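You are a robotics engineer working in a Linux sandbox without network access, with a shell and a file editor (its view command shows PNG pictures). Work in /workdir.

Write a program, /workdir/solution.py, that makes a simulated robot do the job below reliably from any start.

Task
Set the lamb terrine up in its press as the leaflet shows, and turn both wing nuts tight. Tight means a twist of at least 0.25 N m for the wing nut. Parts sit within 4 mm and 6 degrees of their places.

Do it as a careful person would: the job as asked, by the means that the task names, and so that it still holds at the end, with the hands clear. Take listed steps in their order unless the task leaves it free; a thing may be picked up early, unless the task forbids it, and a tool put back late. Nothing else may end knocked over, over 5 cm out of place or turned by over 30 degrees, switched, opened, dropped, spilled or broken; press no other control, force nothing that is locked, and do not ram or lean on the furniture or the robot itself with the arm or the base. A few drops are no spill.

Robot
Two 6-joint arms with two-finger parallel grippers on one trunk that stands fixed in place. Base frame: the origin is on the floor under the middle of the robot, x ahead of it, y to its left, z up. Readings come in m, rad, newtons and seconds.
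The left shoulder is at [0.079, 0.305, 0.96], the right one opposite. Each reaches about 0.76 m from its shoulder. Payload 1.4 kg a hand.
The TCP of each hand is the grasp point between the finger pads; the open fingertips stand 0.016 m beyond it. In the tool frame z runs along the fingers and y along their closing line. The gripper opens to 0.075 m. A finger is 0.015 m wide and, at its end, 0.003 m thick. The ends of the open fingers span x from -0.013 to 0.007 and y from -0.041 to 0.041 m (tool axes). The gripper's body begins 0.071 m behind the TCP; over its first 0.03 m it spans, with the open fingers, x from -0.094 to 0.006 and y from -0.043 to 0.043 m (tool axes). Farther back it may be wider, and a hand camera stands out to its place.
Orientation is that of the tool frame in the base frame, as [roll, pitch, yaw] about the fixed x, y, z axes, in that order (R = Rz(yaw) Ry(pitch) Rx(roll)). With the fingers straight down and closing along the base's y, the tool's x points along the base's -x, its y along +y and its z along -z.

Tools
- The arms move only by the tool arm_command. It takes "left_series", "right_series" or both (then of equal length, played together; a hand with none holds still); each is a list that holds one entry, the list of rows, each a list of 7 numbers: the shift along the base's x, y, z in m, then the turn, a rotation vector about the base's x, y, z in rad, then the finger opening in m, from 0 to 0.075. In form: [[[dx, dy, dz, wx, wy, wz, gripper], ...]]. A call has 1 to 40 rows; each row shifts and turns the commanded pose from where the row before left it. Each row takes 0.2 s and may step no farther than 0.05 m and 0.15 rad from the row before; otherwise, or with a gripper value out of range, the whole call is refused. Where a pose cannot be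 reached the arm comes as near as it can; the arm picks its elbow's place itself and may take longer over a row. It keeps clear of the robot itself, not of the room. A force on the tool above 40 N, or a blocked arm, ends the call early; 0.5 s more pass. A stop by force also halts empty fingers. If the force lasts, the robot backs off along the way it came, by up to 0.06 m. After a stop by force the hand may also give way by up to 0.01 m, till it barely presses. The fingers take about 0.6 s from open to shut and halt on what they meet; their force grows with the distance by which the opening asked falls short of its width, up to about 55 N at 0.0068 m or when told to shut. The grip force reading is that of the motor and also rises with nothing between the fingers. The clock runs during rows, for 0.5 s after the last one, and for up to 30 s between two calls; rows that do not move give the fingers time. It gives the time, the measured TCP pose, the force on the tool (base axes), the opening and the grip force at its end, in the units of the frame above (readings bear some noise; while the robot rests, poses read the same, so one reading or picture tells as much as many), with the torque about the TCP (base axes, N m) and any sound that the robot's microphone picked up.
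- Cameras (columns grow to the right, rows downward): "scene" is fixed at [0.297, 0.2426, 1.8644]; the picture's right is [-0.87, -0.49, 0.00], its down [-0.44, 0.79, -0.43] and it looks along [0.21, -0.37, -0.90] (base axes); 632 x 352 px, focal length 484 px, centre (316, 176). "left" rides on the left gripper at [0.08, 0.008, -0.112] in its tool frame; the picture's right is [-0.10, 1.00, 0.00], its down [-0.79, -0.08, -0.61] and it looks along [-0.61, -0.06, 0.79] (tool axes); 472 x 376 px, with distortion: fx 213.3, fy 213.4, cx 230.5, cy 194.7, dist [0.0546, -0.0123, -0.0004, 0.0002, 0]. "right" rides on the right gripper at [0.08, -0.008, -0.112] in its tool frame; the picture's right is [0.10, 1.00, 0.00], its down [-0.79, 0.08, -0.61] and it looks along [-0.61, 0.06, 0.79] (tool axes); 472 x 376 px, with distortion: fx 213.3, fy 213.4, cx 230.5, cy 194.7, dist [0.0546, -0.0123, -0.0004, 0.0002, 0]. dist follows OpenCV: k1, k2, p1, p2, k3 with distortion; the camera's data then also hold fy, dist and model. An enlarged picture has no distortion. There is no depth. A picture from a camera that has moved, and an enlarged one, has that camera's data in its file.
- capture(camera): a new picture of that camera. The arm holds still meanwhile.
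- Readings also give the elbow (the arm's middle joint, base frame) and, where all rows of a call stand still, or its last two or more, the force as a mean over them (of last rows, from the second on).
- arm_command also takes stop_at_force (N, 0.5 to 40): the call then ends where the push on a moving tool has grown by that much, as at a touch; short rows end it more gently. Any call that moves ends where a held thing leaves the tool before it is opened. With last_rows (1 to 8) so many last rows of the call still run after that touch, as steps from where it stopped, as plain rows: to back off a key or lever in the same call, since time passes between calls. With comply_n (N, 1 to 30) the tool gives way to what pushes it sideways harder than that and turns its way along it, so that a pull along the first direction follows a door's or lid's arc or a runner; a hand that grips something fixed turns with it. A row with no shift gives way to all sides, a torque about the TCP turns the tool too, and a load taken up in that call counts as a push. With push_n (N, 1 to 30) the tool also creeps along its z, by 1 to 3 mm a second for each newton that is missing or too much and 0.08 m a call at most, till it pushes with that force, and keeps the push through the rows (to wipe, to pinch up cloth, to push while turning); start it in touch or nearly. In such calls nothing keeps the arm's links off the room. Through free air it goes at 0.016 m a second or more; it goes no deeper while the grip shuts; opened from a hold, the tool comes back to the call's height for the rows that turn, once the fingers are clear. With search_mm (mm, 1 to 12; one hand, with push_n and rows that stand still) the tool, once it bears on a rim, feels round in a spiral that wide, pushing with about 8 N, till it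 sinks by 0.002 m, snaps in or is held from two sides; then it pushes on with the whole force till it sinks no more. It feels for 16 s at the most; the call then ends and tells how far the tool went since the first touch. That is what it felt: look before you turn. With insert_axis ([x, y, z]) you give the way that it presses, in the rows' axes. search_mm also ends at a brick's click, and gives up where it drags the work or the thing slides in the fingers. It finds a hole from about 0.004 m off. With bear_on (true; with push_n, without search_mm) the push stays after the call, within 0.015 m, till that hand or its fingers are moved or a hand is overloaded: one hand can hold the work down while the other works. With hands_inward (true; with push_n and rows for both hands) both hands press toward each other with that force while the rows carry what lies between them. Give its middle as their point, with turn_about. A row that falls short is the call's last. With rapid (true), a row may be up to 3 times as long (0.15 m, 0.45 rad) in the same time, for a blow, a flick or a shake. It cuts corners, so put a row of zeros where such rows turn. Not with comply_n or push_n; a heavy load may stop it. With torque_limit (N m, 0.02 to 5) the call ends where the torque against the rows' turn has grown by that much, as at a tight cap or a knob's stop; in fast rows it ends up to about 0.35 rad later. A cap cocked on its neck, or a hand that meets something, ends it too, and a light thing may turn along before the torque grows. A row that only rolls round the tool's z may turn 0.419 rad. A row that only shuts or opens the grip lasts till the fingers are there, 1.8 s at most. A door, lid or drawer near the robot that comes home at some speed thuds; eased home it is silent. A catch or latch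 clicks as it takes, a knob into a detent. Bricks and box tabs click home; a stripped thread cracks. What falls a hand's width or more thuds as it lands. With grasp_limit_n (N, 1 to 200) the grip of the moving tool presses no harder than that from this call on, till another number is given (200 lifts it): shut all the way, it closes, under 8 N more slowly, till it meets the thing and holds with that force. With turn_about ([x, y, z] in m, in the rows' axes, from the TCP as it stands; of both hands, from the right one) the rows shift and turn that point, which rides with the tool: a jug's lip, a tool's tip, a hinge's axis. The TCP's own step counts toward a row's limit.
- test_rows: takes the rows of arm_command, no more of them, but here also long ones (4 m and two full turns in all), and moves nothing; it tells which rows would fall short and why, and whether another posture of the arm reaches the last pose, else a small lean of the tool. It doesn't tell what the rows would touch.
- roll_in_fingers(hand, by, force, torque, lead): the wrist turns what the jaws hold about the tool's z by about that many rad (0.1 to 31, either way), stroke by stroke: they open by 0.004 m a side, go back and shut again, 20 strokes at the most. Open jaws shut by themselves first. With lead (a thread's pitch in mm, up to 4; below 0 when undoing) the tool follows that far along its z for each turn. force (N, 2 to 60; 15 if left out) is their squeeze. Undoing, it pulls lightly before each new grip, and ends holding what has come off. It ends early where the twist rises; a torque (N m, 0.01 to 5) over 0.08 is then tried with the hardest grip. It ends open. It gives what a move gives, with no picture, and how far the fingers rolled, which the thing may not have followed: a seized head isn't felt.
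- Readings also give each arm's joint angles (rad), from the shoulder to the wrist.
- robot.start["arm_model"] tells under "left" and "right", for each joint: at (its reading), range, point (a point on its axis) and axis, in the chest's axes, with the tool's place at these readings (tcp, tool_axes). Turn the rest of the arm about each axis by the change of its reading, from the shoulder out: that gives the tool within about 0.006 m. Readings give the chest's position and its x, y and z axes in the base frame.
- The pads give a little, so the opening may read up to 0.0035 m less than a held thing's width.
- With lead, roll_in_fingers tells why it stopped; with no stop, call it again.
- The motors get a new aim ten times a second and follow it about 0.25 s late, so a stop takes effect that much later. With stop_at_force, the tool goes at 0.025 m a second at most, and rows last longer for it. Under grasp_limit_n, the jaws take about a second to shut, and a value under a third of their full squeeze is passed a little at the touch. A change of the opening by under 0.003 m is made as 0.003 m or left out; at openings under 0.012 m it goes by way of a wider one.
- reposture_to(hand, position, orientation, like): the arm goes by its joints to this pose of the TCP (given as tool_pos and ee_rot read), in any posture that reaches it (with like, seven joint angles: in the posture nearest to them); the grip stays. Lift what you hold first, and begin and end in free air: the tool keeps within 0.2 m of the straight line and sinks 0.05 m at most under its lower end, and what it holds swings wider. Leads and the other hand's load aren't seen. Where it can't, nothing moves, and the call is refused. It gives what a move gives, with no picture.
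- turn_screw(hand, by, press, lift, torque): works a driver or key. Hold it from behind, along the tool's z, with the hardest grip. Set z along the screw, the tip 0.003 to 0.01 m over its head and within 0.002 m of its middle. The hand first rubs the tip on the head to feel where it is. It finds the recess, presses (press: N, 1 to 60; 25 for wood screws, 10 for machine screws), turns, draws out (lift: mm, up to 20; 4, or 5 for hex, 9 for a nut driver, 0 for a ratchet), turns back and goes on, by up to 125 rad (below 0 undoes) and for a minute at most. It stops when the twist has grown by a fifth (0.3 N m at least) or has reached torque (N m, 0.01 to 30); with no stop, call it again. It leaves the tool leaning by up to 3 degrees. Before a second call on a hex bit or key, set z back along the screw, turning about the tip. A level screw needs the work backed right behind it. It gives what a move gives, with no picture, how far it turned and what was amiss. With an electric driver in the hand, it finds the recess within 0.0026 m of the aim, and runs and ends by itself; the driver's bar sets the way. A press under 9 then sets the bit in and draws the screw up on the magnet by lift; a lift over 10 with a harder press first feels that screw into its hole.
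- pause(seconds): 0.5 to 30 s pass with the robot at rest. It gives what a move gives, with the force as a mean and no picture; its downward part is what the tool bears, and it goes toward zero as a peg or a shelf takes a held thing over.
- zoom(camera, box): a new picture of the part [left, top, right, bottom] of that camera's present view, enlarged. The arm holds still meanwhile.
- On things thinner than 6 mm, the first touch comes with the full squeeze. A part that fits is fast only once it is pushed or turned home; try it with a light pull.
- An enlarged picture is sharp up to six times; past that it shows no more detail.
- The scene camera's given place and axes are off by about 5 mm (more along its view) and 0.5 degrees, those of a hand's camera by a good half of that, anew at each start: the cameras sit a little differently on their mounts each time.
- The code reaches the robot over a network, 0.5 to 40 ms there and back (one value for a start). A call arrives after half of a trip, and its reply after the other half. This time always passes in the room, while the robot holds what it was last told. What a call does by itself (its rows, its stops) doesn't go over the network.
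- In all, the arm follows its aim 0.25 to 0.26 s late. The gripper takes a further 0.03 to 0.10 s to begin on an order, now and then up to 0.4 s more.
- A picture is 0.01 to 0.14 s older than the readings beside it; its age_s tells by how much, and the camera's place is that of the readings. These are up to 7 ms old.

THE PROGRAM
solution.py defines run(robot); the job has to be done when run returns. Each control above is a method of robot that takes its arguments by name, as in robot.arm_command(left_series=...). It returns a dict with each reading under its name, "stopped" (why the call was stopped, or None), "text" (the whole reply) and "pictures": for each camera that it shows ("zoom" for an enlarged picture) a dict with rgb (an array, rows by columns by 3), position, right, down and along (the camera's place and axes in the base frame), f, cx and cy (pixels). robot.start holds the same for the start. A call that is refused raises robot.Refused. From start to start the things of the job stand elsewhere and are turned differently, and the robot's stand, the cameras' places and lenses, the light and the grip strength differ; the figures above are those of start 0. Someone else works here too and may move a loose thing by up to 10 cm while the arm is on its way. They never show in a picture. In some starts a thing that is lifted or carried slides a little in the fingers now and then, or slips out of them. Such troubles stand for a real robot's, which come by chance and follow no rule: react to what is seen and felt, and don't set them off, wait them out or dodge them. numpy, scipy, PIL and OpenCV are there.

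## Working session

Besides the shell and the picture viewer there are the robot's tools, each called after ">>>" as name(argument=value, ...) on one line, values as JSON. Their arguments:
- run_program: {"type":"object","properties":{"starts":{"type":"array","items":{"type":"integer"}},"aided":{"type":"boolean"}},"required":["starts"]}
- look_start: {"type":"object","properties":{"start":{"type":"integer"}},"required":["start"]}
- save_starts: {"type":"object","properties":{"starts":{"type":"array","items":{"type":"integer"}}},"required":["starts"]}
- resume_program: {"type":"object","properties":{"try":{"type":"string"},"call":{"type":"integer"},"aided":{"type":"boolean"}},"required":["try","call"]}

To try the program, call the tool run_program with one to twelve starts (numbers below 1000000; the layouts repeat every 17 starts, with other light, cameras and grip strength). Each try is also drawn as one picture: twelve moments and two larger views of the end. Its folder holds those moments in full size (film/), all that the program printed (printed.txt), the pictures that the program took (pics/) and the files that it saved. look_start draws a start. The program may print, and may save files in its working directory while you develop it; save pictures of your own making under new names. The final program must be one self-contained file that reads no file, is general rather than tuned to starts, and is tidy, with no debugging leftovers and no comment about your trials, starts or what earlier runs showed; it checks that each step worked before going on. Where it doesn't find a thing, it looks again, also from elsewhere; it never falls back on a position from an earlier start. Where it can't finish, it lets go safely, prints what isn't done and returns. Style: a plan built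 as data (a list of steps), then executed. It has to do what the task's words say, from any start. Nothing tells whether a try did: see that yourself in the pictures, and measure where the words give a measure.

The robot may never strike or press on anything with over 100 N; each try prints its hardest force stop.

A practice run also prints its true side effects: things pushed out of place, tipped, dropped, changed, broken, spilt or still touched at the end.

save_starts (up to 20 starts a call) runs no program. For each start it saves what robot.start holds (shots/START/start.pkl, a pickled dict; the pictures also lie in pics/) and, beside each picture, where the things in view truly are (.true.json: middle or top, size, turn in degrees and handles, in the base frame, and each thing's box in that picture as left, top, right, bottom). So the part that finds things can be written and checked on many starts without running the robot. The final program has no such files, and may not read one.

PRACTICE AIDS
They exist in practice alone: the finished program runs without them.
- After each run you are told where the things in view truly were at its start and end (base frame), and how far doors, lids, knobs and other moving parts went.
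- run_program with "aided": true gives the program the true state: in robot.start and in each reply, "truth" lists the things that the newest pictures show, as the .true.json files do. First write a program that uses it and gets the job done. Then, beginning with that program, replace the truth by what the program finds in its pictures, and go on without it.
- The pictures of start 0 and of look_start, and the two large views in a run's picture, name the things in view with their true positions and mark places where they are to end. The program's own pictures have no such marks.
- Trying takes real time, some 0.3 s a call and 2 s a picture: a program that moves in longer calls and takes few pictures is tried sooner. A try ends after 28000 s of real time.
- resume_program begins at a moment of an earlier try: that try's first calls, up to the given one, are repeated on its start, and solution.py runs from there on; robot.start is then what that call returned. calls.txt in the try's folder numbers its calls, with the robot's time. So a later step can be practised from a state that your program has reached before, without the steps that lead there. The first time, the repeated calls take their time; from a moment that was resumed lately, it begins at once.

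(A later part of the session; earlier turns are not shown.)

```bash
cd /workdir/dev; cat i_plan.py
```

```text
# ---------------------------------------------------------------- planning

# For each part: how high it sits above the foot of the base, and how far above that it meets its guides and is in them.
Seat = collections.namedtuple("Seat", "height entry guided")
SEATS = {"pan": Seat(0.025, 0.006, 0.0018), "mould": Seat(0.03, 0.004, 0.0018), "plate": Seat(0.076, 0.014, 0.008),
         "beam": Seat(0.112, 0.06, 0.044), "spring": Seat(0.128, 0.044, 0.038), "washer": Seat(0.158, 0.014, 0.008),
         "nut": Seat(0.161, 0.011, 0.009)}
HOVER = 0.04
ELBOW_ROOM = 0.012
STILL = np.eye(4)
# A move is a pair of poses: the tool is moved by the first in the base frame and by the second in its own.
TAKING = [(STILL, STILL), (STILL, pose(-UP * HOVER)), (pose(UP * HOVER), STILL), (STILL, pose(-UP * HOVER / 2))]


class Station:
    """A place at which a thing is taken or put, with the price of doing so by each hand, variant and grasp."""

    def __init__(self, hands, kind, grasps, place, moves, obstacles, skews=(), rocks=(), symmetries=None):
        self.hands, self.grasps, self.place, self.moves, self.obstacles = hands, grasps, place, moves, obstacles
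        self.load = kind.load if kind else 0.0
        # A choice among grasps leaves some reach to spare for the one grasp that comes of it.
        self.spare = 0.04 if len(grasps) > 1 else 0.005
        self.symmetries = kind.symmetries if symmetries is None else symmetries
        slacks = np.array([ORIGIN] + [axis * sign * angle * DEG for axis, angles in ((X_AXIS, skews), (Y_AXIS, rocks))
                                      for angle in angles for sign in (1, -1)])
        holds = np.array([grasp.tool for grasp in grasps])
        pivots = pose(np.array([grasp.pinch for grasp in grasps]))
        holds = holds @ pivots @ pose(ORIGIN, Rotation.from_rotvec(slacks).as_matrix())[:, None] @ inverse(pivots)
        self.tools = (place @ self.symmetries[:, None, None] @ holds).reshape(-1, len(grasps), 4, 4)
        hull = gripper_shape(round(grasps[0].opening / MM)).hull
        above = (self.tools[..., 2, :3] @ hull.T).min(-1) + self.tools[..., 2, 3] > TABLE + MM
        slack_prices = np.tile(np.linalg.norm(slacks * [4, 2.5, 0], axis=1), len(self.symmetries))[:, None]
        self.prices = np.array([slack_prices + self.reach_prices(hand, above) for hand in hands])
        self.checked = np.zeros(len(grasps), bool)

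    def reach_prices(self, hand, usable):
        distances = np.linalg.norm((self.tools[..., :3, 3] - hand.chain.foot)[..., :2], axis=-1)
        margins = np.where(usable & (distances < 0.8), np.inf, 0)
        for outer, inner in self.moves:
            open_ = margins > self.spare
            margins[open_] = np.minimum(margins[open_], hand.postures(outer @ self.tools[open_] @ inner, self.load)[1])
        return np.where(margins > self.spare, 0.7 * np.exp(-(np.maximum(margins, 0) - 0.04) / 0.06) + distances, np.inf)

    def check(self, grasp):
        """Adds the price of coming near to other things with this grasp."""
        variants = np.flatnonzero(np.isfinite(self.prices[:, :, grasp]).any(0))
        tools = np.concatenate([outer @ self.tools[variants, grasp] @ inner for outer, inner in self.moves])
        gripper = round(self.grasps[grasp].opening / MM)
        tips, body = (clearance(shape, tools, self.obstacles, 0.015).reshape(len(self.moves), -1).min(0)
                      for shape in (gripper_shape(gripper, False), gripper_shape()))
        price = 0.6 * np.maximum(0, 1 - tips / 0.006) ** 2 + (1 - body / 0.015) ** 2
        self.prices[:, variants, grasp] += np.where((tips > self.spare / 40) & (body > self.spare / 20), price, np.inf)
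        self.checked[grasp] = True

    def table(self):
        """The price for each hand and grasp."""
        return self.prices.min(1)

    def best(self):
        """The cheapest hand and grasp, by their numbers, or None."""
        while True:
            table = self.table() + [grasp.cost for grasp in self.grasps]
            hand, grasp = np.unravel_index(table.argmin(), table.shape)
            if not np.isfinite(table[hand, grasp]):
                return None
            if self.checked[grasp]:
                return hand, grasp
            self.check(grasp)

    def choice(self, hand, grasp):
        """The best tool pose for this hand and grasp, and the symmetry of the thing that goes with it."""
        variant = self.prices[hand, :, grasp].argmin()
        return self.tools[variant, grasp], self.symmetries[variant * len(self.symmetries) // len(self.tools)]


def seat_place(base, name, side=0):
    return base @ pose((side * POST, 0, SEATS[name].height))


def seat_station(hands, thing, grasps, place, obstacles):
    """Where a part goes down into its seat; a nut also has to be turned by half a turn at a time."""
    up = place[:3, 2]
    moves = [(pose(up * rise), STILL) for rise in np.linspace(SEATS[thing.name].entry + 0.015, 0, 4)]
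    symmetries = thing.kind.symmetries
    if thing.name == "nut":
        symmetries = np.array([turned(UP * yaw) for yaw in np.arange(0, 360, 10) * DEG])
        moves += [(pose(up * rise) @ turned(-up * angle * DEG, place[:3, 3]), STILL)
                  for angle in (181, -6, 90, 45, 135) for rise in (0.012, -0.008)]
    return Station(hands, thing.kind, grasps, place, moves, obstacles, symmetries=symmetries)


def press_before(bench, site, name):
    """The base at a site, with the parts that come before the named one."""
    earlier = list(SEATS)[:list(SEATS).index(name)]
    return [(bench.base.shape, site)] + [(bench.named(part)[0].shape, seat_place(site, part, side)) for part in earlier
                                         for side in ((1, -1) if len(bench.named(part)) > 1 else (0,))]


def reach(bench, points):
    """How far the points lie from the nearer arm."""
    return np.min([np.linalg.norm((points - hand.chain.foot)[..., :2], axis=-1) for hand in bench.hands], axis=0)


def spots(bench, thing, reserved, movable=()):
    """Places on the boards and behind them at which the thing may be set down.

    Each comes with its price and with those of the movable things that would have to leave it first."""
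    kind, boards = thing.kind, bench.floors()[:2]
    middle = (bench.boards[0].centre() + bench.boards[1].centre()) / 2
    grid = np.meshgrid(np.arange(-0.09, 0.1 if kind.small else 0.26, 0.0125), np.arange(-0.3, 0.3, 0.0125), 0.0)
    tops = np.stack(grid, -1).reshape(-1, 3) + middle
    tops[:, 2] = ground(boards, tops)
    fixed = reserved + bench.solids([thing, *bench.boards, *movable]) + [(FITTINGS, boards[1][1])] + bench.surroundings()
    rests = kind.rests[:1 + kind.small]
    found = []
    for lie in lies(kind, rests, (30 if kind.small else 22.5) * DEG):
        places = shifted(lie, tops)
        feet = apply(places, kind.shape.middle + (kind.shape.hull - kind.shape.middle) * (1.3 if kind.small else 0.4))
        on_board = (ground(boards, feet.reshape(-1, 3)).reshape(len(places), -1) > TABLE + BOARD / 2).all(1)
        places = places[on_board | (tops[:, 0] > middle[0]) & (clearance(kind.shape, places, boards) > 0.01)]
        for other in fixed:
            places = places[clearance(kind.shape, places, [other], ELBOW_ROOM) >= ELBOW_ROOM]
        gaps = np.array([clearance(kind.shape, places, others, 0.03) for others in
                         [fixed] + [[(other.shape, other.place())] for other in movable]])
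        blocked = gaps < ELBOW_ROOM
        prices = 0.5 * (1 - np.where(blocked, 0.03, gaps).min(0) / 0.03) + 2.5 * blocked.sum(0)
        prices += np.interp(reach(bench, places[:, :3, 3]), (0.47, 0.56, 0.76), (0, 0.4, 4)) + 1.5 * (kind.round and lie[2, 2] < 0.5)
        for _ in range(10):
            if np.isfinite(prices).any():
                best = prices.argmin()
                found.append((prices[best], places[best], list(itertools.compress(movable, blocked[1:, best]))))
                prices[np.linalg.norm(places[:, :2, 3] - places[best, :2, 3], axis=1) < 0.04] = np.inf
    beam = bench.named("beam")[0]
    if kind.small and beam.seat:
        top = flat_pose(*beam.centre() + UP * 0.008, yaw_of(beam.place()))
        found += [(0.2, top @ pose(X_AXIS * x) @ lie, []) for x in (-0.05, 0, 0.05) for lie in lies(kind, rests[:1], 30 * DEG)]
    return sorted(found, key=lambda spot: spot[0])


def station_at(bench, thing, place, obstacles, putting=False):
    """A station at which the thing lies loose."""
    kind = thing.kind
    return Station(bench.hands, kind, kind.grasps, place, TAKING, obstacles, kind.skews,
                   kind.rocks if putting and place[2, 2] > 0.9 else ())


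def can_take(bench, thing, without=()):
    return station_at(bench, thing, thing.place(), bench.obstacles([thing, *without])).best() is not None


def cheapest(start, goal, stops=()):
    """The cheapest way from one station to another, with up to two of the stops (put, take, price) on the way.

    Returns its price and its visits, each a station with the numbers of the hand and the grasp."""
    costs = np.array([grasp.cost for grasp in start.grasps])
    while True:
        tables = [goal.table() + costs]
        if stops:
            puts, takes = (np.array([stop[k].table() for stop in stops]) for k in (0, 1))
            puts += np.array([stop[2] for stop in stops])[:, None, None] + 1.0 + costs
            onward = []
            for _ in range(2):
                onward.append((takes + tables[-1]).reshape(len(stops), -1))
                tables.append((puts + onward[-1].min(1)[:, None, None]).min(0))
        totals = (start.table() + np.array(tables)).reshape(len(tables), -1)
        count, hold = np.unravel_index(totals.argmin(), totals.shape)
        if not np.isfinite(totals[count, hold]):
            return np.inf, None
        visits = [(start, divmod(hold, len(costs)))]
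        for level in range(count - 1, -1, -1):
            stop = (puts[(slice(None), *visits[-1][1])] + onward[level].min(1)).argmin()
            visits += [(stops[stop][0], visits[-1][1]), (stops[stop][1], divmod(onward[level][stop].argmin(), len(costs)))]
        visits.append((goal, visits[-1][1]))
        unchecked = [(station, grasp) for station, (_, grasp) in visits if not station.checked[grasp]]
        if not unchecked:
            return totals[count, hold], visits
        for station, grasp in unchecked:
            station.check(grasp)


def route(bench, thing, goal):
    """The first leg of the cheapest way to bring a thing to a station.

    Returns the hand, the grasp, its tool pose and the station to go to."""
    obstacles = bench.obstacles([thing])
    start = station_at(bench, thing, thing.place(), obstacles)
    price, visits = cheapest(start, goal)
    if price > 3.5 and start.best():
        price, visits = cheapest(start, goal, [
            (station_at(bench, thing, place, obstacles, True), station_at(bench, thing, place, obstacles), crowding)
            for crowding, place, _ in spots(bench, thing, [])])
    if visits is None:
        raise Trouble(f"there is no way to bring the {thing.name} to its place")
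    hand, grasp = visits[0][1]
    tool, symmetry = start.choice(hand, grasp)
    grasp = thing.kind.grasps[grasp]
    return bench.hands[hand], grasp.moved(symmetry @ grasp.tool), tool, visits[1][0]


def fetch_price(bench, site, thing, place, without=()):
    """The price of fetching a part from this place when its turn has come."""
    order = list(SEATS)
    gone = [other for other in bench.things[3:] if order.index(other.name) < order.index(thing.name)]
    press = press_before(bench, site, thing.name)
    start = station_at(bench, thing, place, bench.obstacles([thing, bench.base, *gone, *without]) + press)
    goal = start if thing.kind.small else seat_station(bench.hands, thing, thing.kind.grasps,
                                                       seat_place(site, thing.name), press)
    return cheapest(start, goal)[0]


def plan_parking(bench, site, movers, room, waiting=()):
    """Moves the movers out of the room, in thought, and whatever lies where they are to go. Returns the moves or None."""
    if not movers:
        return []
    thing, poses = movers[0], [other.pose for other in bench.things]
    movable = [other for other in bench.loose() if other is not thing and other not in waiting]
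    starts = functools.cache(lambda *gone: station_at(bench, thing, thing.place(), bench.obstacles([thing, *gone])))
    if not starts().best():
        return None
    queue = [(price - 2.3 * sum(other in movers for other in blockers), False, place, blockers)
             for price, place, blockers in spots(bench, thing, room, movable if len(waiting) < 3 else ())]
    tries = 0
    while queue and tries < (2 if waiting else 4):
        price, weighed, place, blockers = queue.pop(np.argmin([entry[0] for entry in queue]))
        if not weighed:
            there = cheapest(starts(*blockers), station_at(bench, thing, place, bench.obstacles([thing, *blockers]), True))[0]
            back = fetch_price(bench, site, thing, place, movers + blockers) if np.isfinite(there) else np.inf
            if np.isfinite(back):
                queue.append((price + there + back - 4, True, place, blockers))
            continue
        tries += 1
        first = plan_parking(bench, site, blockers, room + [(thing.shape, place)], [*waiting, thing])
        if first is not None:
            thing.pose, done = place, [other for other, _ in first]
            rest = plan_parking(bench, site, [other for other in movers[1:] if other not in done], room,
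                                [*waiting, thing, *done])
            if rest is not None:
                return first + [(thing, place)] + rest
        for other, old in zip(bench.things, poses):
            other.pose = old
    return None


def post_holds(bench, path, hands, without=()):
    """Each hand's tool pose in the base's frame, for taking its post along a path of the base; None if one can't."""
    base, start = bench.base, path[0]
    moves = [(place @ inverse(start), inner) for place in path[[0, -1]] for inner in (STILL, pose(-UP * HOVER))]
    moves += [(place @ inverse(start), STILL) for place in path[1:-1]]
    holds = {}
    for hand in hands:
        symmetry = base.kind.symmetries[[int(hand.side * start[1, 0] < 0)]]
        station = Station([hand], base.kind, base.kind.grasps, start, moves, bench.obstacles([base, *without]),
                          symmetries=symmetry)
        best = station.best()
        if best is None:
            return None
        holds[hand] = inverse(start) @ station.choice(*best)[0]
    return holds


def plan_carry(bench, site, without=()):
    """The poses through which both hands carry the base to a site, and their holds; None if they can't."""
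    base, start = bench.base, bench.base.place()
    site = min(site @ base.kind.symmetries, key=lambda place: np.linalg.norm(difference(place, start)))
    for lift in np.arange(0.05, 0.125, 0.005):
        top_a, top_b = (flat_pose(*place[:2, 3], TABLE + lift, yaw_of(place)) for place in (start, site))
        across = line(top_a, top_b, 0.03)
        if clearance(base.shape, lifted(across, -0.024), bench.obstacles([base, *without])).min() > 0.008:
            path = np.array([start, top_a, *across, site])
            holds = post_holds(bench, path, bench.hands, without)
            return holds and (path, holds)
    return None


def plan_shove(bench):
    """The poses through which the nearer hand alone slides the base lengthwise toward the robot's middle, and its hold."""
    base, start = bench.base, bench.base.place()
    hand = bench.hands[int(start[1, 3] < 0)]
    way = start[:3, 0] * -np.sign(start[1, 0] * start[1, 3])
    for length in min(abs(start[1, 3]) + 0.02, 0.12) * np.array([1, 0.75, 0.5]):
        site = shifted(start, way * length)
        path = np.array([start, lifted(start, 0.012), lifted(site, 0.012), site])
        holds = post_holds(bench, path, [hand])
        if holds and clearance(base.shape, line(start, site, 0.01), bench.solids([base])).min() > 0.003:
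            return path, holds
    return None


def footing(bench, places):
    """For places of the base, how far each foot stands inside the edge of a board, and each post behind its front."""
    points = apply(places, np.r_[FEET, [(POST, 0, 0), (-POST, 0, 0)]])
    inside = np.array([board.shape.high - np.abs(apply(inverse(board.place()), points)) for board in bench.boards])
    feet, posts = inside[:, :, :4, :2], inside[:, :, 4:]
    return np.c_[feet.min(-1).max(0), (posts[..., 0] - np.minimum(posts[..., 1], 0)).min(0)]


def stance(bench, site):
    """How the base stands at a site: with its front feet off the boards it leans a little toward the robot."""
    leans = footing(bench, site[None])[0, :2].max() < 0
    return turned(Y_AXIS * -2.2 * DEG * leans, site[:3, 3]) @ site


def within_reach(bench, site):
    """Whether every part can be put into the press at this site."""
    return all(seat_station(bench.hands, thing, thing.kind.grasps, seat_place(site, thing.name, side),
                            press_before(bench, site, thing.name)).best() for thing, side in turns(bench))


def sites(bench):
    """Places on the boards at which the base stands safely and near enough, with their prices."""
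    middle = (bench.boards[0].centre() + bench.boards[1].centre()) / 2
    heading = wrap(yaw_of(bench.boards[0].place()), np.pi)
    places = np.array([flat_pose(middle[0] + x, middle[1] + y, TABLE + BOARD, heading + (90 + yaw) * DEG) for x, y, yaw in
                       itertools.product(np.arange(-0.1, 0.08, 0.004), np.arange(-0.18, 0.2, 0.008), (0, -4, 4))])
    feet, reaches = footing(bench, places), reach(bench, apply(places, [(x, 0, 0) for x in (POST, -POST, 0)]))
    usable = (feet[:, 2:] > [0.012, 0.012, 0.023, 0.023]).all(1) & (reaches < [0.475, 0.475, 0.52]).all(1)
    places, feet, reaches = places[usable], feet[usable], reaches[usable]
    gaps = clearance(bench.base.shape, places, [(FITTINGS, bench.boards[1].place())] + bench.surroundings(), 0.016)
    # With its front feet off the board the base still stands, but it leans; with only one of them off it rocks.
    prices = np.select([feet[:, :2].min(1) > 0.012, feet[:, :2].max(1) < -0.01], [0, 1.5], 2.5) + 25 * np.ptp(feet[:, :2], axis=1)
    prices += np.maximum(0, reaches - 0.42) @ [15, 15, 8] + 50 * np.maximum(0, 0.022 - feet[:, :4].min(1).clip(0.012))
    prices += 100 * (np.maximum(0, 0.029 - feet[:, 4:].min(1)) + 0.016 - gaps)
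    return places[gaps > 0.008], prices[gaps > 0.008]


def plan_site(bench, site, movers):
    """The things that have to leave before the press can be built at a site, each with its spot; None if it can't be."""
    carry, standing = plan_carry(bench, site, movers), stance(bench, site)
    if not (carry and within_reach(bench, shifted(standing, 0.006 * X_AXIS))):
        return None
    shut_in = [thing for thing in bench.loose() if thing not in movers and thing.kind.small
               and np.isinf(fetch_price(bench, standing, thing, thing.place(), movers)) and can_take(bench, thing, movers)]
    movers, (path, holds) = movers + shut_in, carry
    if not all(can_take(bench, thing, movers) for thing in movers):
        return None
    starts = [station_at(bench, thing, thing.place(), bench.obstacles(movers)) for thing in shut_in]
    room = [(bench.base.shape, site)] + [(gripper_shape(45), path[k] @ hold) for k in (0, -1) for hold in holds.values()]
    room += [(gripper_shape(30), start.choice(*start.best())[0]) for start in starts]
    poses = [thing.pose for thing in bench.things]
    moves = plan_parking(bench, standing, movers, room)
    carry = moves is not None and plan_carry(bench, site)
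    for thing, old in zip(bench.things, poses):
        thing.pose = old
    return moves if carry else None


def choose_site(bench):
    """A place at which the press can be built, and the things that have to leave first, with their spots."""
    (places, prices), loose, hull = sites(bench), bench.loose(), bench.base.shape.hull
    gaps = np.array([clearance(bench.base.shape, places, [(thing.shape, thing.place())], 0.03) for thing in loose])
    blocking = gaps < 0.8 * ELBOW_ROOM
    prices += np.array([0.7 if thing.kind.small else 1.0 for thing in loose]) @ np.where(blocking, 1, 0.5 - gaps / 0.06)
    for _ in range(25):
        if np.isfinite(prices).any():
            best = prices.argmin()
            moves = plan_site(bench, places[best], list(itertools.compress(loose, blocking[:, best])))
            if moves is not None:
                return places[best], moves
            prices[np.linalg.norm(apply(places, hull) - apply(places[best], hull), axis=2).max(1) < 0.012] = np.inf
    raise Trouble("there is no site for the base within reach")


def turns(bench):
    """Each part with the side of the base that it goes to."""
    return [(thing, side) for name in SEATS for thing, side in zip(bench.named(name), (1, -1) if name in STOCK[7:] else (0,))]
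```

```bash
cd /workdir/dev; cat j_skills.py
```

```text
# ---------------------------------------------------------------- taking and putting

LOOKS = pinches([ORIGIN], 0, WIDE_OPEN, range(-50, 51, 10), [-0.05], lean_cost=0.15)
LOOKS += pinches([ORIGIN], 0, WIDE_OPEN, range(-60, 61, 20), [-0.14], cost=3.0)
HEADINGS = np.array([turned(UP * yaw * DEG) for yaw in range(0, 180, 15)])


def visit(bench, point, earlier, across=None):
    """Brings a hand's camera near to a point, away from earlier eyes and well out of a plane. Returns that camera."""
    station = Station(bench.hands, None, LOOKS, pose(point), [(STILL, STILL)], bench.obstacles(), symmetries=HEADINGS)
    eyes = (station.tools @ bench.hands[0].camera.pose)[..., :3, 3]
    rays = point + (eyes - point)[..., None, :] * np.linspace(0.15, 1, 24)[:, None]
    for shape, place in bench.solids():
        station.prices += 0.6 * (shape.distance(apply(inverse(place), rays), 0.01).min(-1) < 0.006)
    for eye in earlier:
        station.prices += np.exp(-(np.linalg.norm(eyes - eye, axis=-1) / 0.12) ** 2)
    if across is not None:
        station.prices -= 3 * np.minimum(np.abs(unit(eyes - point) @ across), 0.75)
    best = station.best()
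    if best is None:
        raise Trouble("no camera can be brought near")
    hand = bench.hands[best[0]]
    bench.retire(bench.other(hand))
    bench.set_fingers({hand: WIDE_OPEN})
    bench.travel(hand, station.choice(*best)[0])
    return hand.camera


def confirm(bench, thing, camera, afresh=False):
    """Looks at a loose thing, and round about if it isn't as believed. Returns its support."""
    support = bench.look(camera, thing)
    enough = SEEN if thing.kind.ragged and not afresh else FOUND
    for half, wanted in ((0.02, 1.0 if afresh else enough), (0.11, enough)):
        if support < wanted:
            view = bench.enlarge(camera, thing.centre()[None], half + thing.shape.size / 2)
            if bench.seek(thing, view, camera, area_round(thing.centre(), half), max(FOUND, support + 0.03)):
                support = bench.look(camera, thing)
    return support


def inspect(bench, thing):
    """Looks closely at a loose thing, from other sides if need be. A ragged one is where two views cross."""
    eyes, first, plane, best = [], None, None, (FOUND, None)
    for _ in range(3 + thing.kind.ragged):
        camera = visit(bench, thing.centre(), eyes, plane)
        eyes.append(camera.place()[:3, 3])
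        support = confirm(bench, thing, camera, True)
        if support < FOUND:
            continue
        sight = eyes[-1], unit(thing.centre() - eyes[-1]), thing.place()[:3, 2]
        crossed = crossing(thing, first, sight) if first else None
        if support >= best[0] or crossed is not None:
            best = support, thing.place() if crossed is None else crossed
        if crossed is not None or not thing.kind.ragged:
            break
        first, plane = sight, unit(np.cross(*sight[1:]))
    if best[1] is None:
        bench.phantoms.append((thing.name, thing.pose))
        thing.pose = None
        raise Trouble(f"the {thing.name} isn't where it was")
    if thing.kind.ragged:
        thing.set(best[1], spread_of(1.5, 3), camera)
    bench.lay(thing)
    thing.inspected = True


def crossing(thing, *sights):
    """The pose of a round thing from two sights, each an eye, a ray and the axis as it seemed; None if they disagree.

    A sight tells well in which plane with its ray the axis lies, and roughly at which angle, but not to which side."""
    eyes, rays, axes = map(np.array, zip(*sights))
    lengths = np.linalg.lstsq(rays.T * [1, -1], eyes[1] - eyes[0], rcond=None)[0]
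    points = eyes + rays * lengths[:, None]
    trials = unit(thing.belief.random.normal(size=(40000, 3)))
    angles, seemed = np.arccos(np.abs(trials @ rays.T)), np.arccos(np.abs(np.sum(axes * rays, 1)))
    misses = np.sum((trials @ np.cross(rays, axes).T / (2.5 * DEG)) ** 2 + ((angles - seemed) / (14 * DEG)) ** 2, 1)
    if misses.min() > 8 or np.linalg.norm(points[1] - points[0]) > 0.008:
        return None
    axis = trials[misses.argmin()]
    return pose(points[1], align(UP, axis * np.sign(axis[2]))) @ pose(-thing.shape.middle)


def look_over(bench):
    """Finds every thing, and makes sure of those that have shown only from afar or seem to offer no grasp."""
    bench.survey()
    for thing in bench.things[2:]:
        if thing.merit < SURE or thing.kind.small and not (thing.seat or thing.inspected or can_take(bench, thing)):
            inspect(bench, thing)


def watch(bench, thing, places=(), slack=0.3):
    """Looks at a held thing together with the places that it is to go to, end by end unless it is small.

    The ends of a long thing are out of the hand camera's sight, but the scene camera sees them."""
    hand, hull = thing.hand, thing.shape.hull
    if not hand.holds(thing.grasp.width):
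        raise Trouble(f"the {thing.name} has left the fingers")
    ends = [hull] if thing.kind.small else [np.r_[hull[side * hull[:, 0] > 0], [(side * 0.7 * hull[:, 0].max(), 0, 0)]]
                                            for side in (1, -1)]
    for shift, wanted in ((slack, FOUND), (5, SEEN)):
        thing.loosen(spread_of((shift, 0.1, shift), shift * np.array([0.7, 2.4, 0.7])), thing.grasp.point)
        if thing.kind.long:
            bench.look(bench.scene, thing)
        supports = [] if thing.kind.small or shift < 1 and places else [bench.look(hand.camera, thing)]
        supports += [bench.look(hand.camera, thing, np.vstack([apply(place, end) for place in (thing.place(), *places)]))
                     for end in ends if places or thing.kind.small]
        if np.mean(supports) >= wanted:
            return
    raise Trouble(f"the {thing.name} doesn't show in the fingers")


def take(bench, thing, goal):
    """Picks a thing up so that it can go on toward the goal. Returns the next station on its way."""
    thing.inspected = False
    for _ in range(4):
        if thing.kind.small and not thing.inspected:
            inspect(bench, thing)
        hand, grasp, tool, onward = route(bench, thing, goal)
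        planned = thing.place()
        hold = inverse(planned) @ tool
        bench.retire(bench.other(hand))
        bench.set_fingers({hand: grasp.opening})
        bench.travel(hand, backed(tool, HOVER))
        if confirm(bench, thing, hand.camera) < SEEN:
            raise Trouble(f"the {thing.name} isn't where it was")
        moved = np.linalg.norm(difference(thing.place(), planned) * [1, 1, 1, 0.04, 0.04, 0.04]) > 0.012
        if not moved and (thing.inspected or not thing.kind.ragged) and Station(
                [hand], None, [grasp.moved(hold)], thing.place(), TAKING, bench.obstacles([thing]), symmetries=STILL[None]).best():
            break
    else:
        raise Trouble(f"no grasp on the {thing.name} stays free")
    for distance in (0.016, 0):
        bench.slide({hand: backed(thing.place() @ hold, distance)})
        bench.look(hand.camera, thing, None if thing.kind.small else apply(thing.place(), grasp.point + 0.05 * STAR))
        bench.settle({hand: backed(thing.place() @ hold, distance)}, (0.7 if thing.kind.small else 1.2) * MM + distance / 20)
    bench.set_fingers({hand: 0})
    for _ in range(2 * thing.kind.small):
        if hand.holds(grasp.width):
            break
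        # The fingers have passed over the thing, or caught on what is under it.
        lying, hold = thing.place(), inverse(thing.place()) @ backed(hand.place(), np.sign(hand.gap - grasp.width) * 1.8 * MM)
        bench.set_fingers({hand: grasp.opening})
        thing.loosen(spread_of((1, 1, 0.2), (1, 1, 3)))
        if bench.look(hand.camera, thing) < SEEN or apart(thing.kind, thing.place(), lying) > 0.004:
            break
        bench.settle({hand: thing.place() @ hold}, 0.4 * MM)
        bench.set_fingers({hand: 0})
    if not hand.holds(grasp.width):
        thing.loosen(spread_of(4, 10))
        raise Trouble(f"the fingers missed the {thing.name}")
    thing.grip(hand, grasp)
    hand.load = thing.kind.load
    lift(bench, thing)
    watch(bench, thing, slack=1.0)
    return onward


def lift(bench, thing):
    """Raises a held thing clear of what it lies on, or squarely off the posts that it is on."""
    hand, base, place = thing.hand, bench.base.place(), thing.place()
    change = np.r_[UP * HOVER, ORIGIN]
    if clearance(thing.shape, place[None], [(POSTS, base)])[0] < 0:
        up = base[:3, 2]
        change = np.r_[up * (POST_TOP + 0.03 - apply(inverse(base), thing.centre())[2]),
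                       turn_vector(align(place[:3, 2] * np.sign(place[2, 2]), up)) * (abs(place[2, 2]) > 0.9)]
    hand.trim = np.zeros(6)
    bench.slide({hand: nudged(hand.place(), change, thing.centre())}, 0.008)


def let_go(bench, hand):
    """Opens the fingers and draws them back."""
    thing, tool = hand.held, hand.place()
    bench.set_fingers({hand: thing.grasp.opening})
    thing.release()
    thing.loosen(spread_of(1.5, 6 if thing.kind.small else 2))
    bench.slide({hand: backed(tool, HOVER)})


def landing(bench, thing, spot):
    """The station at which a thing can be put down as it is held."""
    kind = thing.kind
    return Station([thing.hand], kind, [thing.hold()], lifted(spot, 0.003), TAKING, bench.obstacles(), kind.skews,
                   kind.rocks if spot[2, 2] > 0.9 else ())


def set_down(bench, thing, spot):
    """Puts the held thing down at a free place."""
    hand, station = thing.hand, landing(bench, thing, spot)
    if not station.best():
        raise Trouble(f"the {thing.name} can't be put down as it is held")
    tool, symmetry = station.choice(0, 0)
    place = tool @ thing.pose

    def goal(rise):
        return {hand: lifted(lowered(thing.shape, place, bench.floors()), rise) @ inverse(thing.pose)}

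    bench.travel(hand, goal(HOVER)[hand])
    bench.settle(goal(HOVER), 3 * MM, 2)
    watch(bench, thing, slack=1.5)
    bench.slide(goal(0.006))
    bench.settle(goal(0.006), 1.5 * MM, 2)
    bench.slide(goal(-0.002), 0.003)
    bench.bear([hand], -0.1)
    let_go(bench, hand)
    thing.pose = shifted(spot @ symmetry, (thing.centre() - apply(spot, thing.shape.middle)) * [1, 1, 0])
    if confirm(bench, thing, hand.camera) < SEEN:
        raise Trouble(f"the {thing.name} didn't stay where it was put")
    bench.lay(thing)


def fetch(bench, thing, goal):
    """Takes a thing, with set-downs if need be, so that it can be put at the station that goal() gives."""
    for _ in range(5):
        station = goal()
        onward = take(bench, thing, station)
        if onward is station:
            return
        set_down(bench, thing, onward.place)
    raise Trouble(f"the {thing.name} can't be got into the right grasp")


def park(bench, thing, spot):
    fetch(bench, thing, lambda: station_at(bench, thing, spot, bench.obstacles([thing]), True))
    set_down(bench, thing, spot)


def put_aside(bench, thing):
    """Puts the held thing down at the best place that suits its grasp."""
    lift(bench, thing)
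    watch(bench, thing, slack=3)
    spot = next((place for _, place, _ in spots(bench, thing, []) if landing(bench, thing, place).best()), None)
    if spot is None:
        raise Trouble(f"there is no room for the {thing.name}")
    set_down(bench, thing, spot)


def free(bench, hand):
    """Lets a hand put down what it has, or give up what it has lost, and draws it back."""
    thing = hand.held
    if thing:
        bench.set_fingers({hand: 0})
        with contextlib.suppress(Trouble):
            if hand.gap > EMPTY:
                put_aside(bench, thing)
    if hand.held:
        if hand.gap > EMPTY:
            with contextlib.suppress(Trouble):
                bench.slide({hand: lowered(thing.shape, thing.place(), bench.solids()) @ inverse(thing.pose)}, 0.005)
        thing.release()
        thing.loosen(spread_of(3, 4))
        thing.merit, thing.inspected, thing.pose = 0.0, False, thing.pose if hand.gap > EMPTY else None
    hand.load = 0.0
    if hand.opening < hand.gap + MM:
        bench.set_fingers({hand: min(hand.gap + 0.014, WIDE_OPEN)})
    if bench.room(hand, hand.place()[None], bench.solids(), 0.012)[0] < 0.012:
        bench.slide({hand: backed(hand.place(), HOVER)})


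def swing(path):
    """The base's pose and the share of its weight that the hands bear, for each row of a carry along a path.

    The arms yield so far under the base that they count as blocked if they stand still, so a carry is a single call."""
    start, top_a, top_b, site = path[[0, 1, -2, -1]]
    across = int(np.clip(np.linalg.norm(difference(top_b, top_a)[:3]) / 0.018, 6, 15))
    stages = [(start, 0, 0), (lifted(start, 0.01), 1, 5), (top_a, 1, 4), (top_b, 1, across), (lifted(site, 0.02), 1, 4),
              (lifted(site, -0.014), 1, 8), (lifted(site, -0.004), 0, 4)]
    rows = []
    for (a, share_a, _), (b, share_b, count) in zip(stages, stages[1:]):
        for time in np.arange(1, count + 1) / count:
            eased = time * time * (3 - 2 * time) if b is top_b else time
            rows.append((nudged(a, difference(b, a) * eased), share_a + (share_b - share_a) * time))
    return map(np.array, zip(*rows))


def carry_base(bench, carry):
    """The hands take the base by its posts and bring it along a planned path."""
    base = bench.base
    if carry is None or clearance(base.shape, carry[0][-1:], bench.solids([base, *bench.boards]))[0] < 0.003:
        raise Trouble("the way for the base isn't clear")
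    path, holds = carry

    def tools(distance):
        return {hand: backed(base.place() @ hold, distance) for hand, hold in holds.items()}

    bench.set_fingers(dict.fromkeys(holds, 0.045))
    for hand in holds:
        bench.travel(hand, tools(HOVER)[hand])
        if confirm(bench, base, hand.camera) < SEEN or apart(base.kind, base.place(), path[0]) > 0.015:
            raise Trouble("the base isn't where it was")
    bench.slide(tools(0))
    for hand in holds:
        bench.look(hand.camera, base, hand.place()[:3, 3] + 0.07 * STAR)
    bench.settle(tools(0), 1.2 * MM)
    bench.set_fingers(dict.fromkeys(holds, 0))
    if not all(hand.holds(0.008) for hand in holds):
        raise Trouble("the fingers missed a post")
    path[0] = base.place()
    holds = {hand: inverse(path[0]) @ hand.place() for hand in holds}
    places, shares = swing(path)
    series = {}
    for hand, hold in holds.items():
        hand.load = base.kind.load
        series[hand] = hand.exact(places @ hold), 0
        hand.load, hand.trim = 0.0, np.zeros(6)
    bench.send(series, shares[:, None] * base.kind.load)
    bench.bear(list(holds), 0.0)
    reached, meant = np.array([[hand.place()[:3, 3] for hand in holds], [(path[-1] @ hold)[:3, 3] for hold in holds.values()]])
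    swerve = turn_vector(align(meant[0] - meant[1], reached[0] - reached[1])) if len(holds) > 1 else ORIGIN
    base.set(nudged(path[-1], np.r_[np.mean(reached - meant, 0), swerve] * [1, 1, 0, 0, 0, 1]), spread_of((6, 4, 2), (1, 2.5, 2)))
    bench.set_fingers(dict.fromkeys(holds, 0.045))
    bench.slide({hand: backed(hand.place(), HOVER) for hand in holds})
    if min([confirm(bench, base, hand.camera) for hand in holds]) < SEEN:
        raise Trouble("the base isn't where it was put")
    bench.lay(base)


def stands_ready(bench):
    """Whether the base stands firmly where every part can be put into it."""
    place = bench.base.place()
    return (tilt_of(place) < 4.5 * DEG and footing(bench, place[None])[0, 4:].min() > 0.006
            and within_reach(bench, place))


def place_base(bench):
    """Makes room for the base within reach of the arms, and carries it there."""
    for _ in range(3):
        start = bench.base.place()
        if not post_holds(bench, np.array([start, lifted(start, 0.1), start]), bench.hands, bench.loose()):
            carry_base(bench, plan_shove(bench))
    site, moves = choose_site(bench)
    for thing, spot in moves:
        park(bench, thing, spot)
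    look_over(bench)
    carry_base(bench, plan_carry(bench, site))
    look_over(bench)
    if not stands_ready(bench):
        raise Trouble("the base doesn't stand well")


# ---------------------------------------------------------------- building the press

SITS = 0.004
# How far the arm is told past what a part bears on.
PRESS = 0.006


def seat_of(bench, thing, side):
    """Where a part belongs, given where the part under it has come to sit."""
    seat = seat_place(bench.base.place(), thing.name, side)
    under = {"mould": "pan", "plate": "mould"}.get(thing.name)
    if under is None:
        return seat
    own = inverse(seat) @ bench.named(under)[0].place()
    return seat @ flat_pose(*own[:2, 3], 0, wrap(yaw_of(own), np.pi))


def in_seat(bench, thing, side):
    """A part's pose in the frame of its seat, and the symmetry that is taken out of it."""
    own = inverse(seat_of(bench, thing, side)) @ thing.place() @ thing.kind.symmetries
    nearest = np.trace(own, axis1=1, axis2=2).argmax()
    return own[nearest], thing.kind.symmetries[nearest]


def misfit(bench, thing, side):
    """How far a part is from its seat, with a degree of turn or tilt counted as 0.7 mm (less for a small part)."""
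    own = in_seat(bench, thing, side)[0]
    middle = apply(own, thing.shape.middle) - thing.shape.middle
    angle = tilt_of(own) / 3 if thing.kind.small else max(abs(yaw_of(own)), 2 * tilt_of(own))
    return max(np.linalg.norm(middle[:2]), abs(middle[2]), angle / DEG * 0.7 * MM)


def rest_in_seat(bench, thing, side, spread):
    """Takes a part to lie level in its seat; only those in loose guides keep their own way to one side."""
    own, symmetry = in_seat(bench, thing, side)
    aside = np.r_[own[:2, 3], 0, yaw_of(own)] * ([0, 0, 0, 1] if SEATS[thing.name].height > 0.1 else 1)
    thing.set(seat_of(bench, thing, side) @ flat_pose(*aside) @ inverse(symmetry), spread, bench.base)


class Approach:
    """A held part on its way down into its seat."""

    def __init__(self, bench, thing, side):
        self.bench, self.thing, self.side, self.hand, self.entry = bench, thing, side, thing.hand, SEATS[thing.name].entry
        station = seat_station([self.hand], thing, [thing.hold()], seat_of(bench, thing, side), bench.obstacles())
        if not station.best():
            raise Trouble(f"the {thing.name} can't be put in as it is held")
        # The error is how far a touch has shown the part to be believed off, in the frame of its seat.
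        self.symmetry, self.error = station.choice(0, 0)[1], ORIGIN

    def seat(self):
        return seat_of(self.bench, self.thing, self.side) @ pose(self.error)

    def place(self, rise, x=0.0, y=0.0, twist=0.0):
        return self.seat() @ flat_pose(x, y, rise, twist) @ self.symmetry

    def tool(self, *offsets):
        return self.place(*offsets) @ inverse(self.thing.pose)

    def goal(self, *offsets):
        return {self.hand: self.tool(*offsets)}

    def offsets(self):
        """The part's height over its seat, and its shifts and its twist to the side."""
        own = inverse(self.seat()) @ self.thing.place() @ inverse(self.symmetry)
        return own[2, 3], np.r_[own[:2, 3], yaw_of(own)]

    def line_up(self):
        """Brings the part over its seat, and makes sure of where the press is."""
        bench, hand = self.bench, self.hand
        bench.travel(hand, self.tool(self.entry + 0.025))
        bench.settle(self.goal(self.entry + 0.025), 3 * MM, 2)
        bench.base.loosen(spread_of(0.3, 0.1))
        for doubt in (1, 3):
            hand.loosen(doubt)
            if bench.look(hand.camera, bench.base) >= FOUND:
                break
        else:
            if not bench.seated() and confirm(bench, bench.base, hand.camera) < SEEN:
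                raise Trouble("the base isn't where it was")
        watch(bench, self.thing, slack=1.5)

    def aim(self):
        """Lowers the part until it is just over its guides, looking and correcting on the way."""
        self.error, self.hand.trim = ORIGIN, self.hand.trim * (self.thing.kind.load > 0.15)
        for rise, tolerance in ((0.012, 1.5 * MM), (0.005, 0.9 * MM)):
            self.bench.slide(self.goal(self.entry + rise), 0.005)
            watch(self.bench, self.thing, [self.place(self.entry - 0.006)])
            self.bench.settle(self.goal(self.entry + rise), tolerance)
        if self.thing.kind.small and not self.thing.kind.ragged:
            self.touch()

    def touch(self):
        """Sets the part on the end of its post, off to one side. The height tells the error along the line of sight."""
        sight = unit(self.seat()[:3, :3].T @ (self.hand.camera.place()[:3, 3] - self.thing.centre()))
        across = unit(np.cross(UP, sight))
        self.bench.slide(self.goal(self.entry + 0.005, *0.004 * across[:2]), 0.005)
        self.bench.slide(self.goal(self.entry - PRESS, *0.004 * across[:2]), 0.003)
        excess = self.offsets()[0] - self.entry
        if excess > -0.0007:
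            self.error = excess * np.r_[sight[:2] / max(sight[2], 0.45), 1]
        self.bench.slide(self.goal(self.entry + 0.005), 0.005)
        self.bench.settle(self.goal(self.entry + 0.004), 0.9 * MM)

    def step(self, tools, press=0.0):
        """Plays a row for each of these tool poses, pressing down with this weight (kg). Returns the part's offsets."""
        hand = self.hand
        stopped = self.bench.send({hand: (hand.exact(np.array(tools)), hand.opening)}, hand.load - press)
        if stopped:
            raise Trouble(f"the {self.thing.name} is stuck: {stopped}")
        return self.offsets()

    def steer(self, wanted, gain):
        """Trims the aim by a share of what the part is off these shifts and this twist."""
        hand, (height, aside) = self.hand, self.offsets()
        miss = hand.exact(self.tool(height, *wanted)) - hand.exact(self.tool(height, *aside))
        hand.trim = np.clip(hand.trim + gain * miss, -0.07, 0.07)

    def feel_in(self, depth):
        """Lowers the part to this height in small steps, and rubs it in wherever it bears on a rim."""
        told = height = self.offsets()[0]
        centre, trim = np.zeros(3), self.hand.trim
        while height > depth:
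            told -= 0.0013
            if told > height - PRESS:
                height = self.step([self.tool(told, *centre)])[0]
                self.steer(centre, 0.5)
                continue
            self.hand.trim = trim
            if not self.rub(centre):
                return False
            height, centre = self.offsets()
            told, self.hand.trim = height - PRESS / 2, trim
        return True

    def rub(self, centre):
        """Strokes the part to and fro over a rim, in turning directions and ever farther. Returns whether it has sunk.

        The part drags behind its aim, which therefore leads it by as much as the strokes have fallen short."""
        random, level = self.bench.belief.random, self.offsets()[0]
        angle, lead, last = random.uniform(0, 2 * np.pi), 0.006, centre
        for radius in np.linspace(0.002, 0.0045, 26):
            angle += np.pi + random.normal(0.3, 0.3)
            twist = 0 if self.thing.kind.small else random.normal() * 0.6 / self.thing.shape.size
            way = np.array([np.cos(angle), np.sin(angle), twist])
            aims = np.linspace(last, centre + (radius + lead) * way, 6)[1:]
            height, aside = self.step([self.tool(level - 0.002, *aim) for aim in aims], 0.22)
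            if height < level - 0.0019:
                return True
            lead, last = np.clip(lead + 0.4 * (radius - (aside - centre)[:2] @ way[:2]), 0, 0.009), aims[-1]
            self.steer(centre + radius * way, 0.25)
        return False

    def slide_down(self, depth, hops):
        """Lowers the part along its guides; where it catches, it is lifted a little and set down a little otherwise."""
        height, aside = self.offsets()
        told, self.hand.trim = height - PRESS / 2, self.hand.trim * (self.thing.kind.load > 0.15)
        while height > depth:
            told -= 0.004
            if told > height - 2 * PRESS:
                height = self.step([self.tool(told, *aside)])[0]
                continue
            if not hops:
                return False
            told, hops = height - PRESS, hops - 1
            jog = self.bench.belief.random.normal(size=6) * spread_of((2.2, 2.2, 0), 0.1 / self.thing.shape.size)
            height, aside = self.step([nudged(self.tool(rise, *aside), jog, self.thing.centre())
                                       for rise in [height + 0.005] * 3 + [height - 0.002, told]])
        return True


def insert(bench, thing, side):
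    """Lowers the held part into its seat and lets it go there."""
    way = Approach(bench, thing, side)
    guided = SEATS[thing.name].guided

    def goes_in():
        way.aim()
        way.feel_in(guided)
        watch(bench, thing, [thing.place()], 0.8)
        return way.offsets()[0] < guided + (0.002 if way.entry > 0.01 else 0.0005)

    way.line_up()
    if not (any(goes_in() for _ in range(4)) and way.slide_down(0.009, 25)):
        raise Trouble(f"the {thing.name} doesn't go in")
    way.slide_down(0.002, 3)
    bench.bear([way.hand], -0.1)
    let_go(bench, way.hand)
    if thing.kind.small:
        rest_in_seat(bench, thing, side, spread_of(1, 2))
    if confirm(bench, thing, way.hand.camera) < SEEN or misfit(bench, thing, side) > SITS:
        raise Trouble(f"the {thing.name} doesn't sit in its place")
    take_as_seated(bench, thing, side)


def take_as_seated(bench, thing, side):
    rest_in_seat(bench, thing, side, spread_of((0.6, 0.6, 0.4), 0.025 / thing.shape.size))
    thing.seat = (side,)


def put_in(bench, name, side):
    """Fetches a part and puts it into the press, unless one has come to sit there already."""
    seat = seat_place(bench.base.place(), name, side)
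    loose = [thing for thing in bench.named(name) if not thing.seat]
    for thing in loose:
        if misfit(bench, thing, side) < 2 * SITS:
            inspect(bench, thing)
            if misfit(bench, thing, side) < 0.7 * SITS:
                return take_as_seated(bench, thing, side)
    thing = min(loose, key=lambda thing: side * (seat[:3, 0] @ (seat[:3, 3] - thing.centre())))
    fetch(bench, thing, lambda: seat_station(bench.hands, thing, thing.kind.grasps, seat_of(bench, thing, side),
                                             bench.obstacles([thing])))
    (start_nut if name == "nut" else insert)(bench, thing, side)
```

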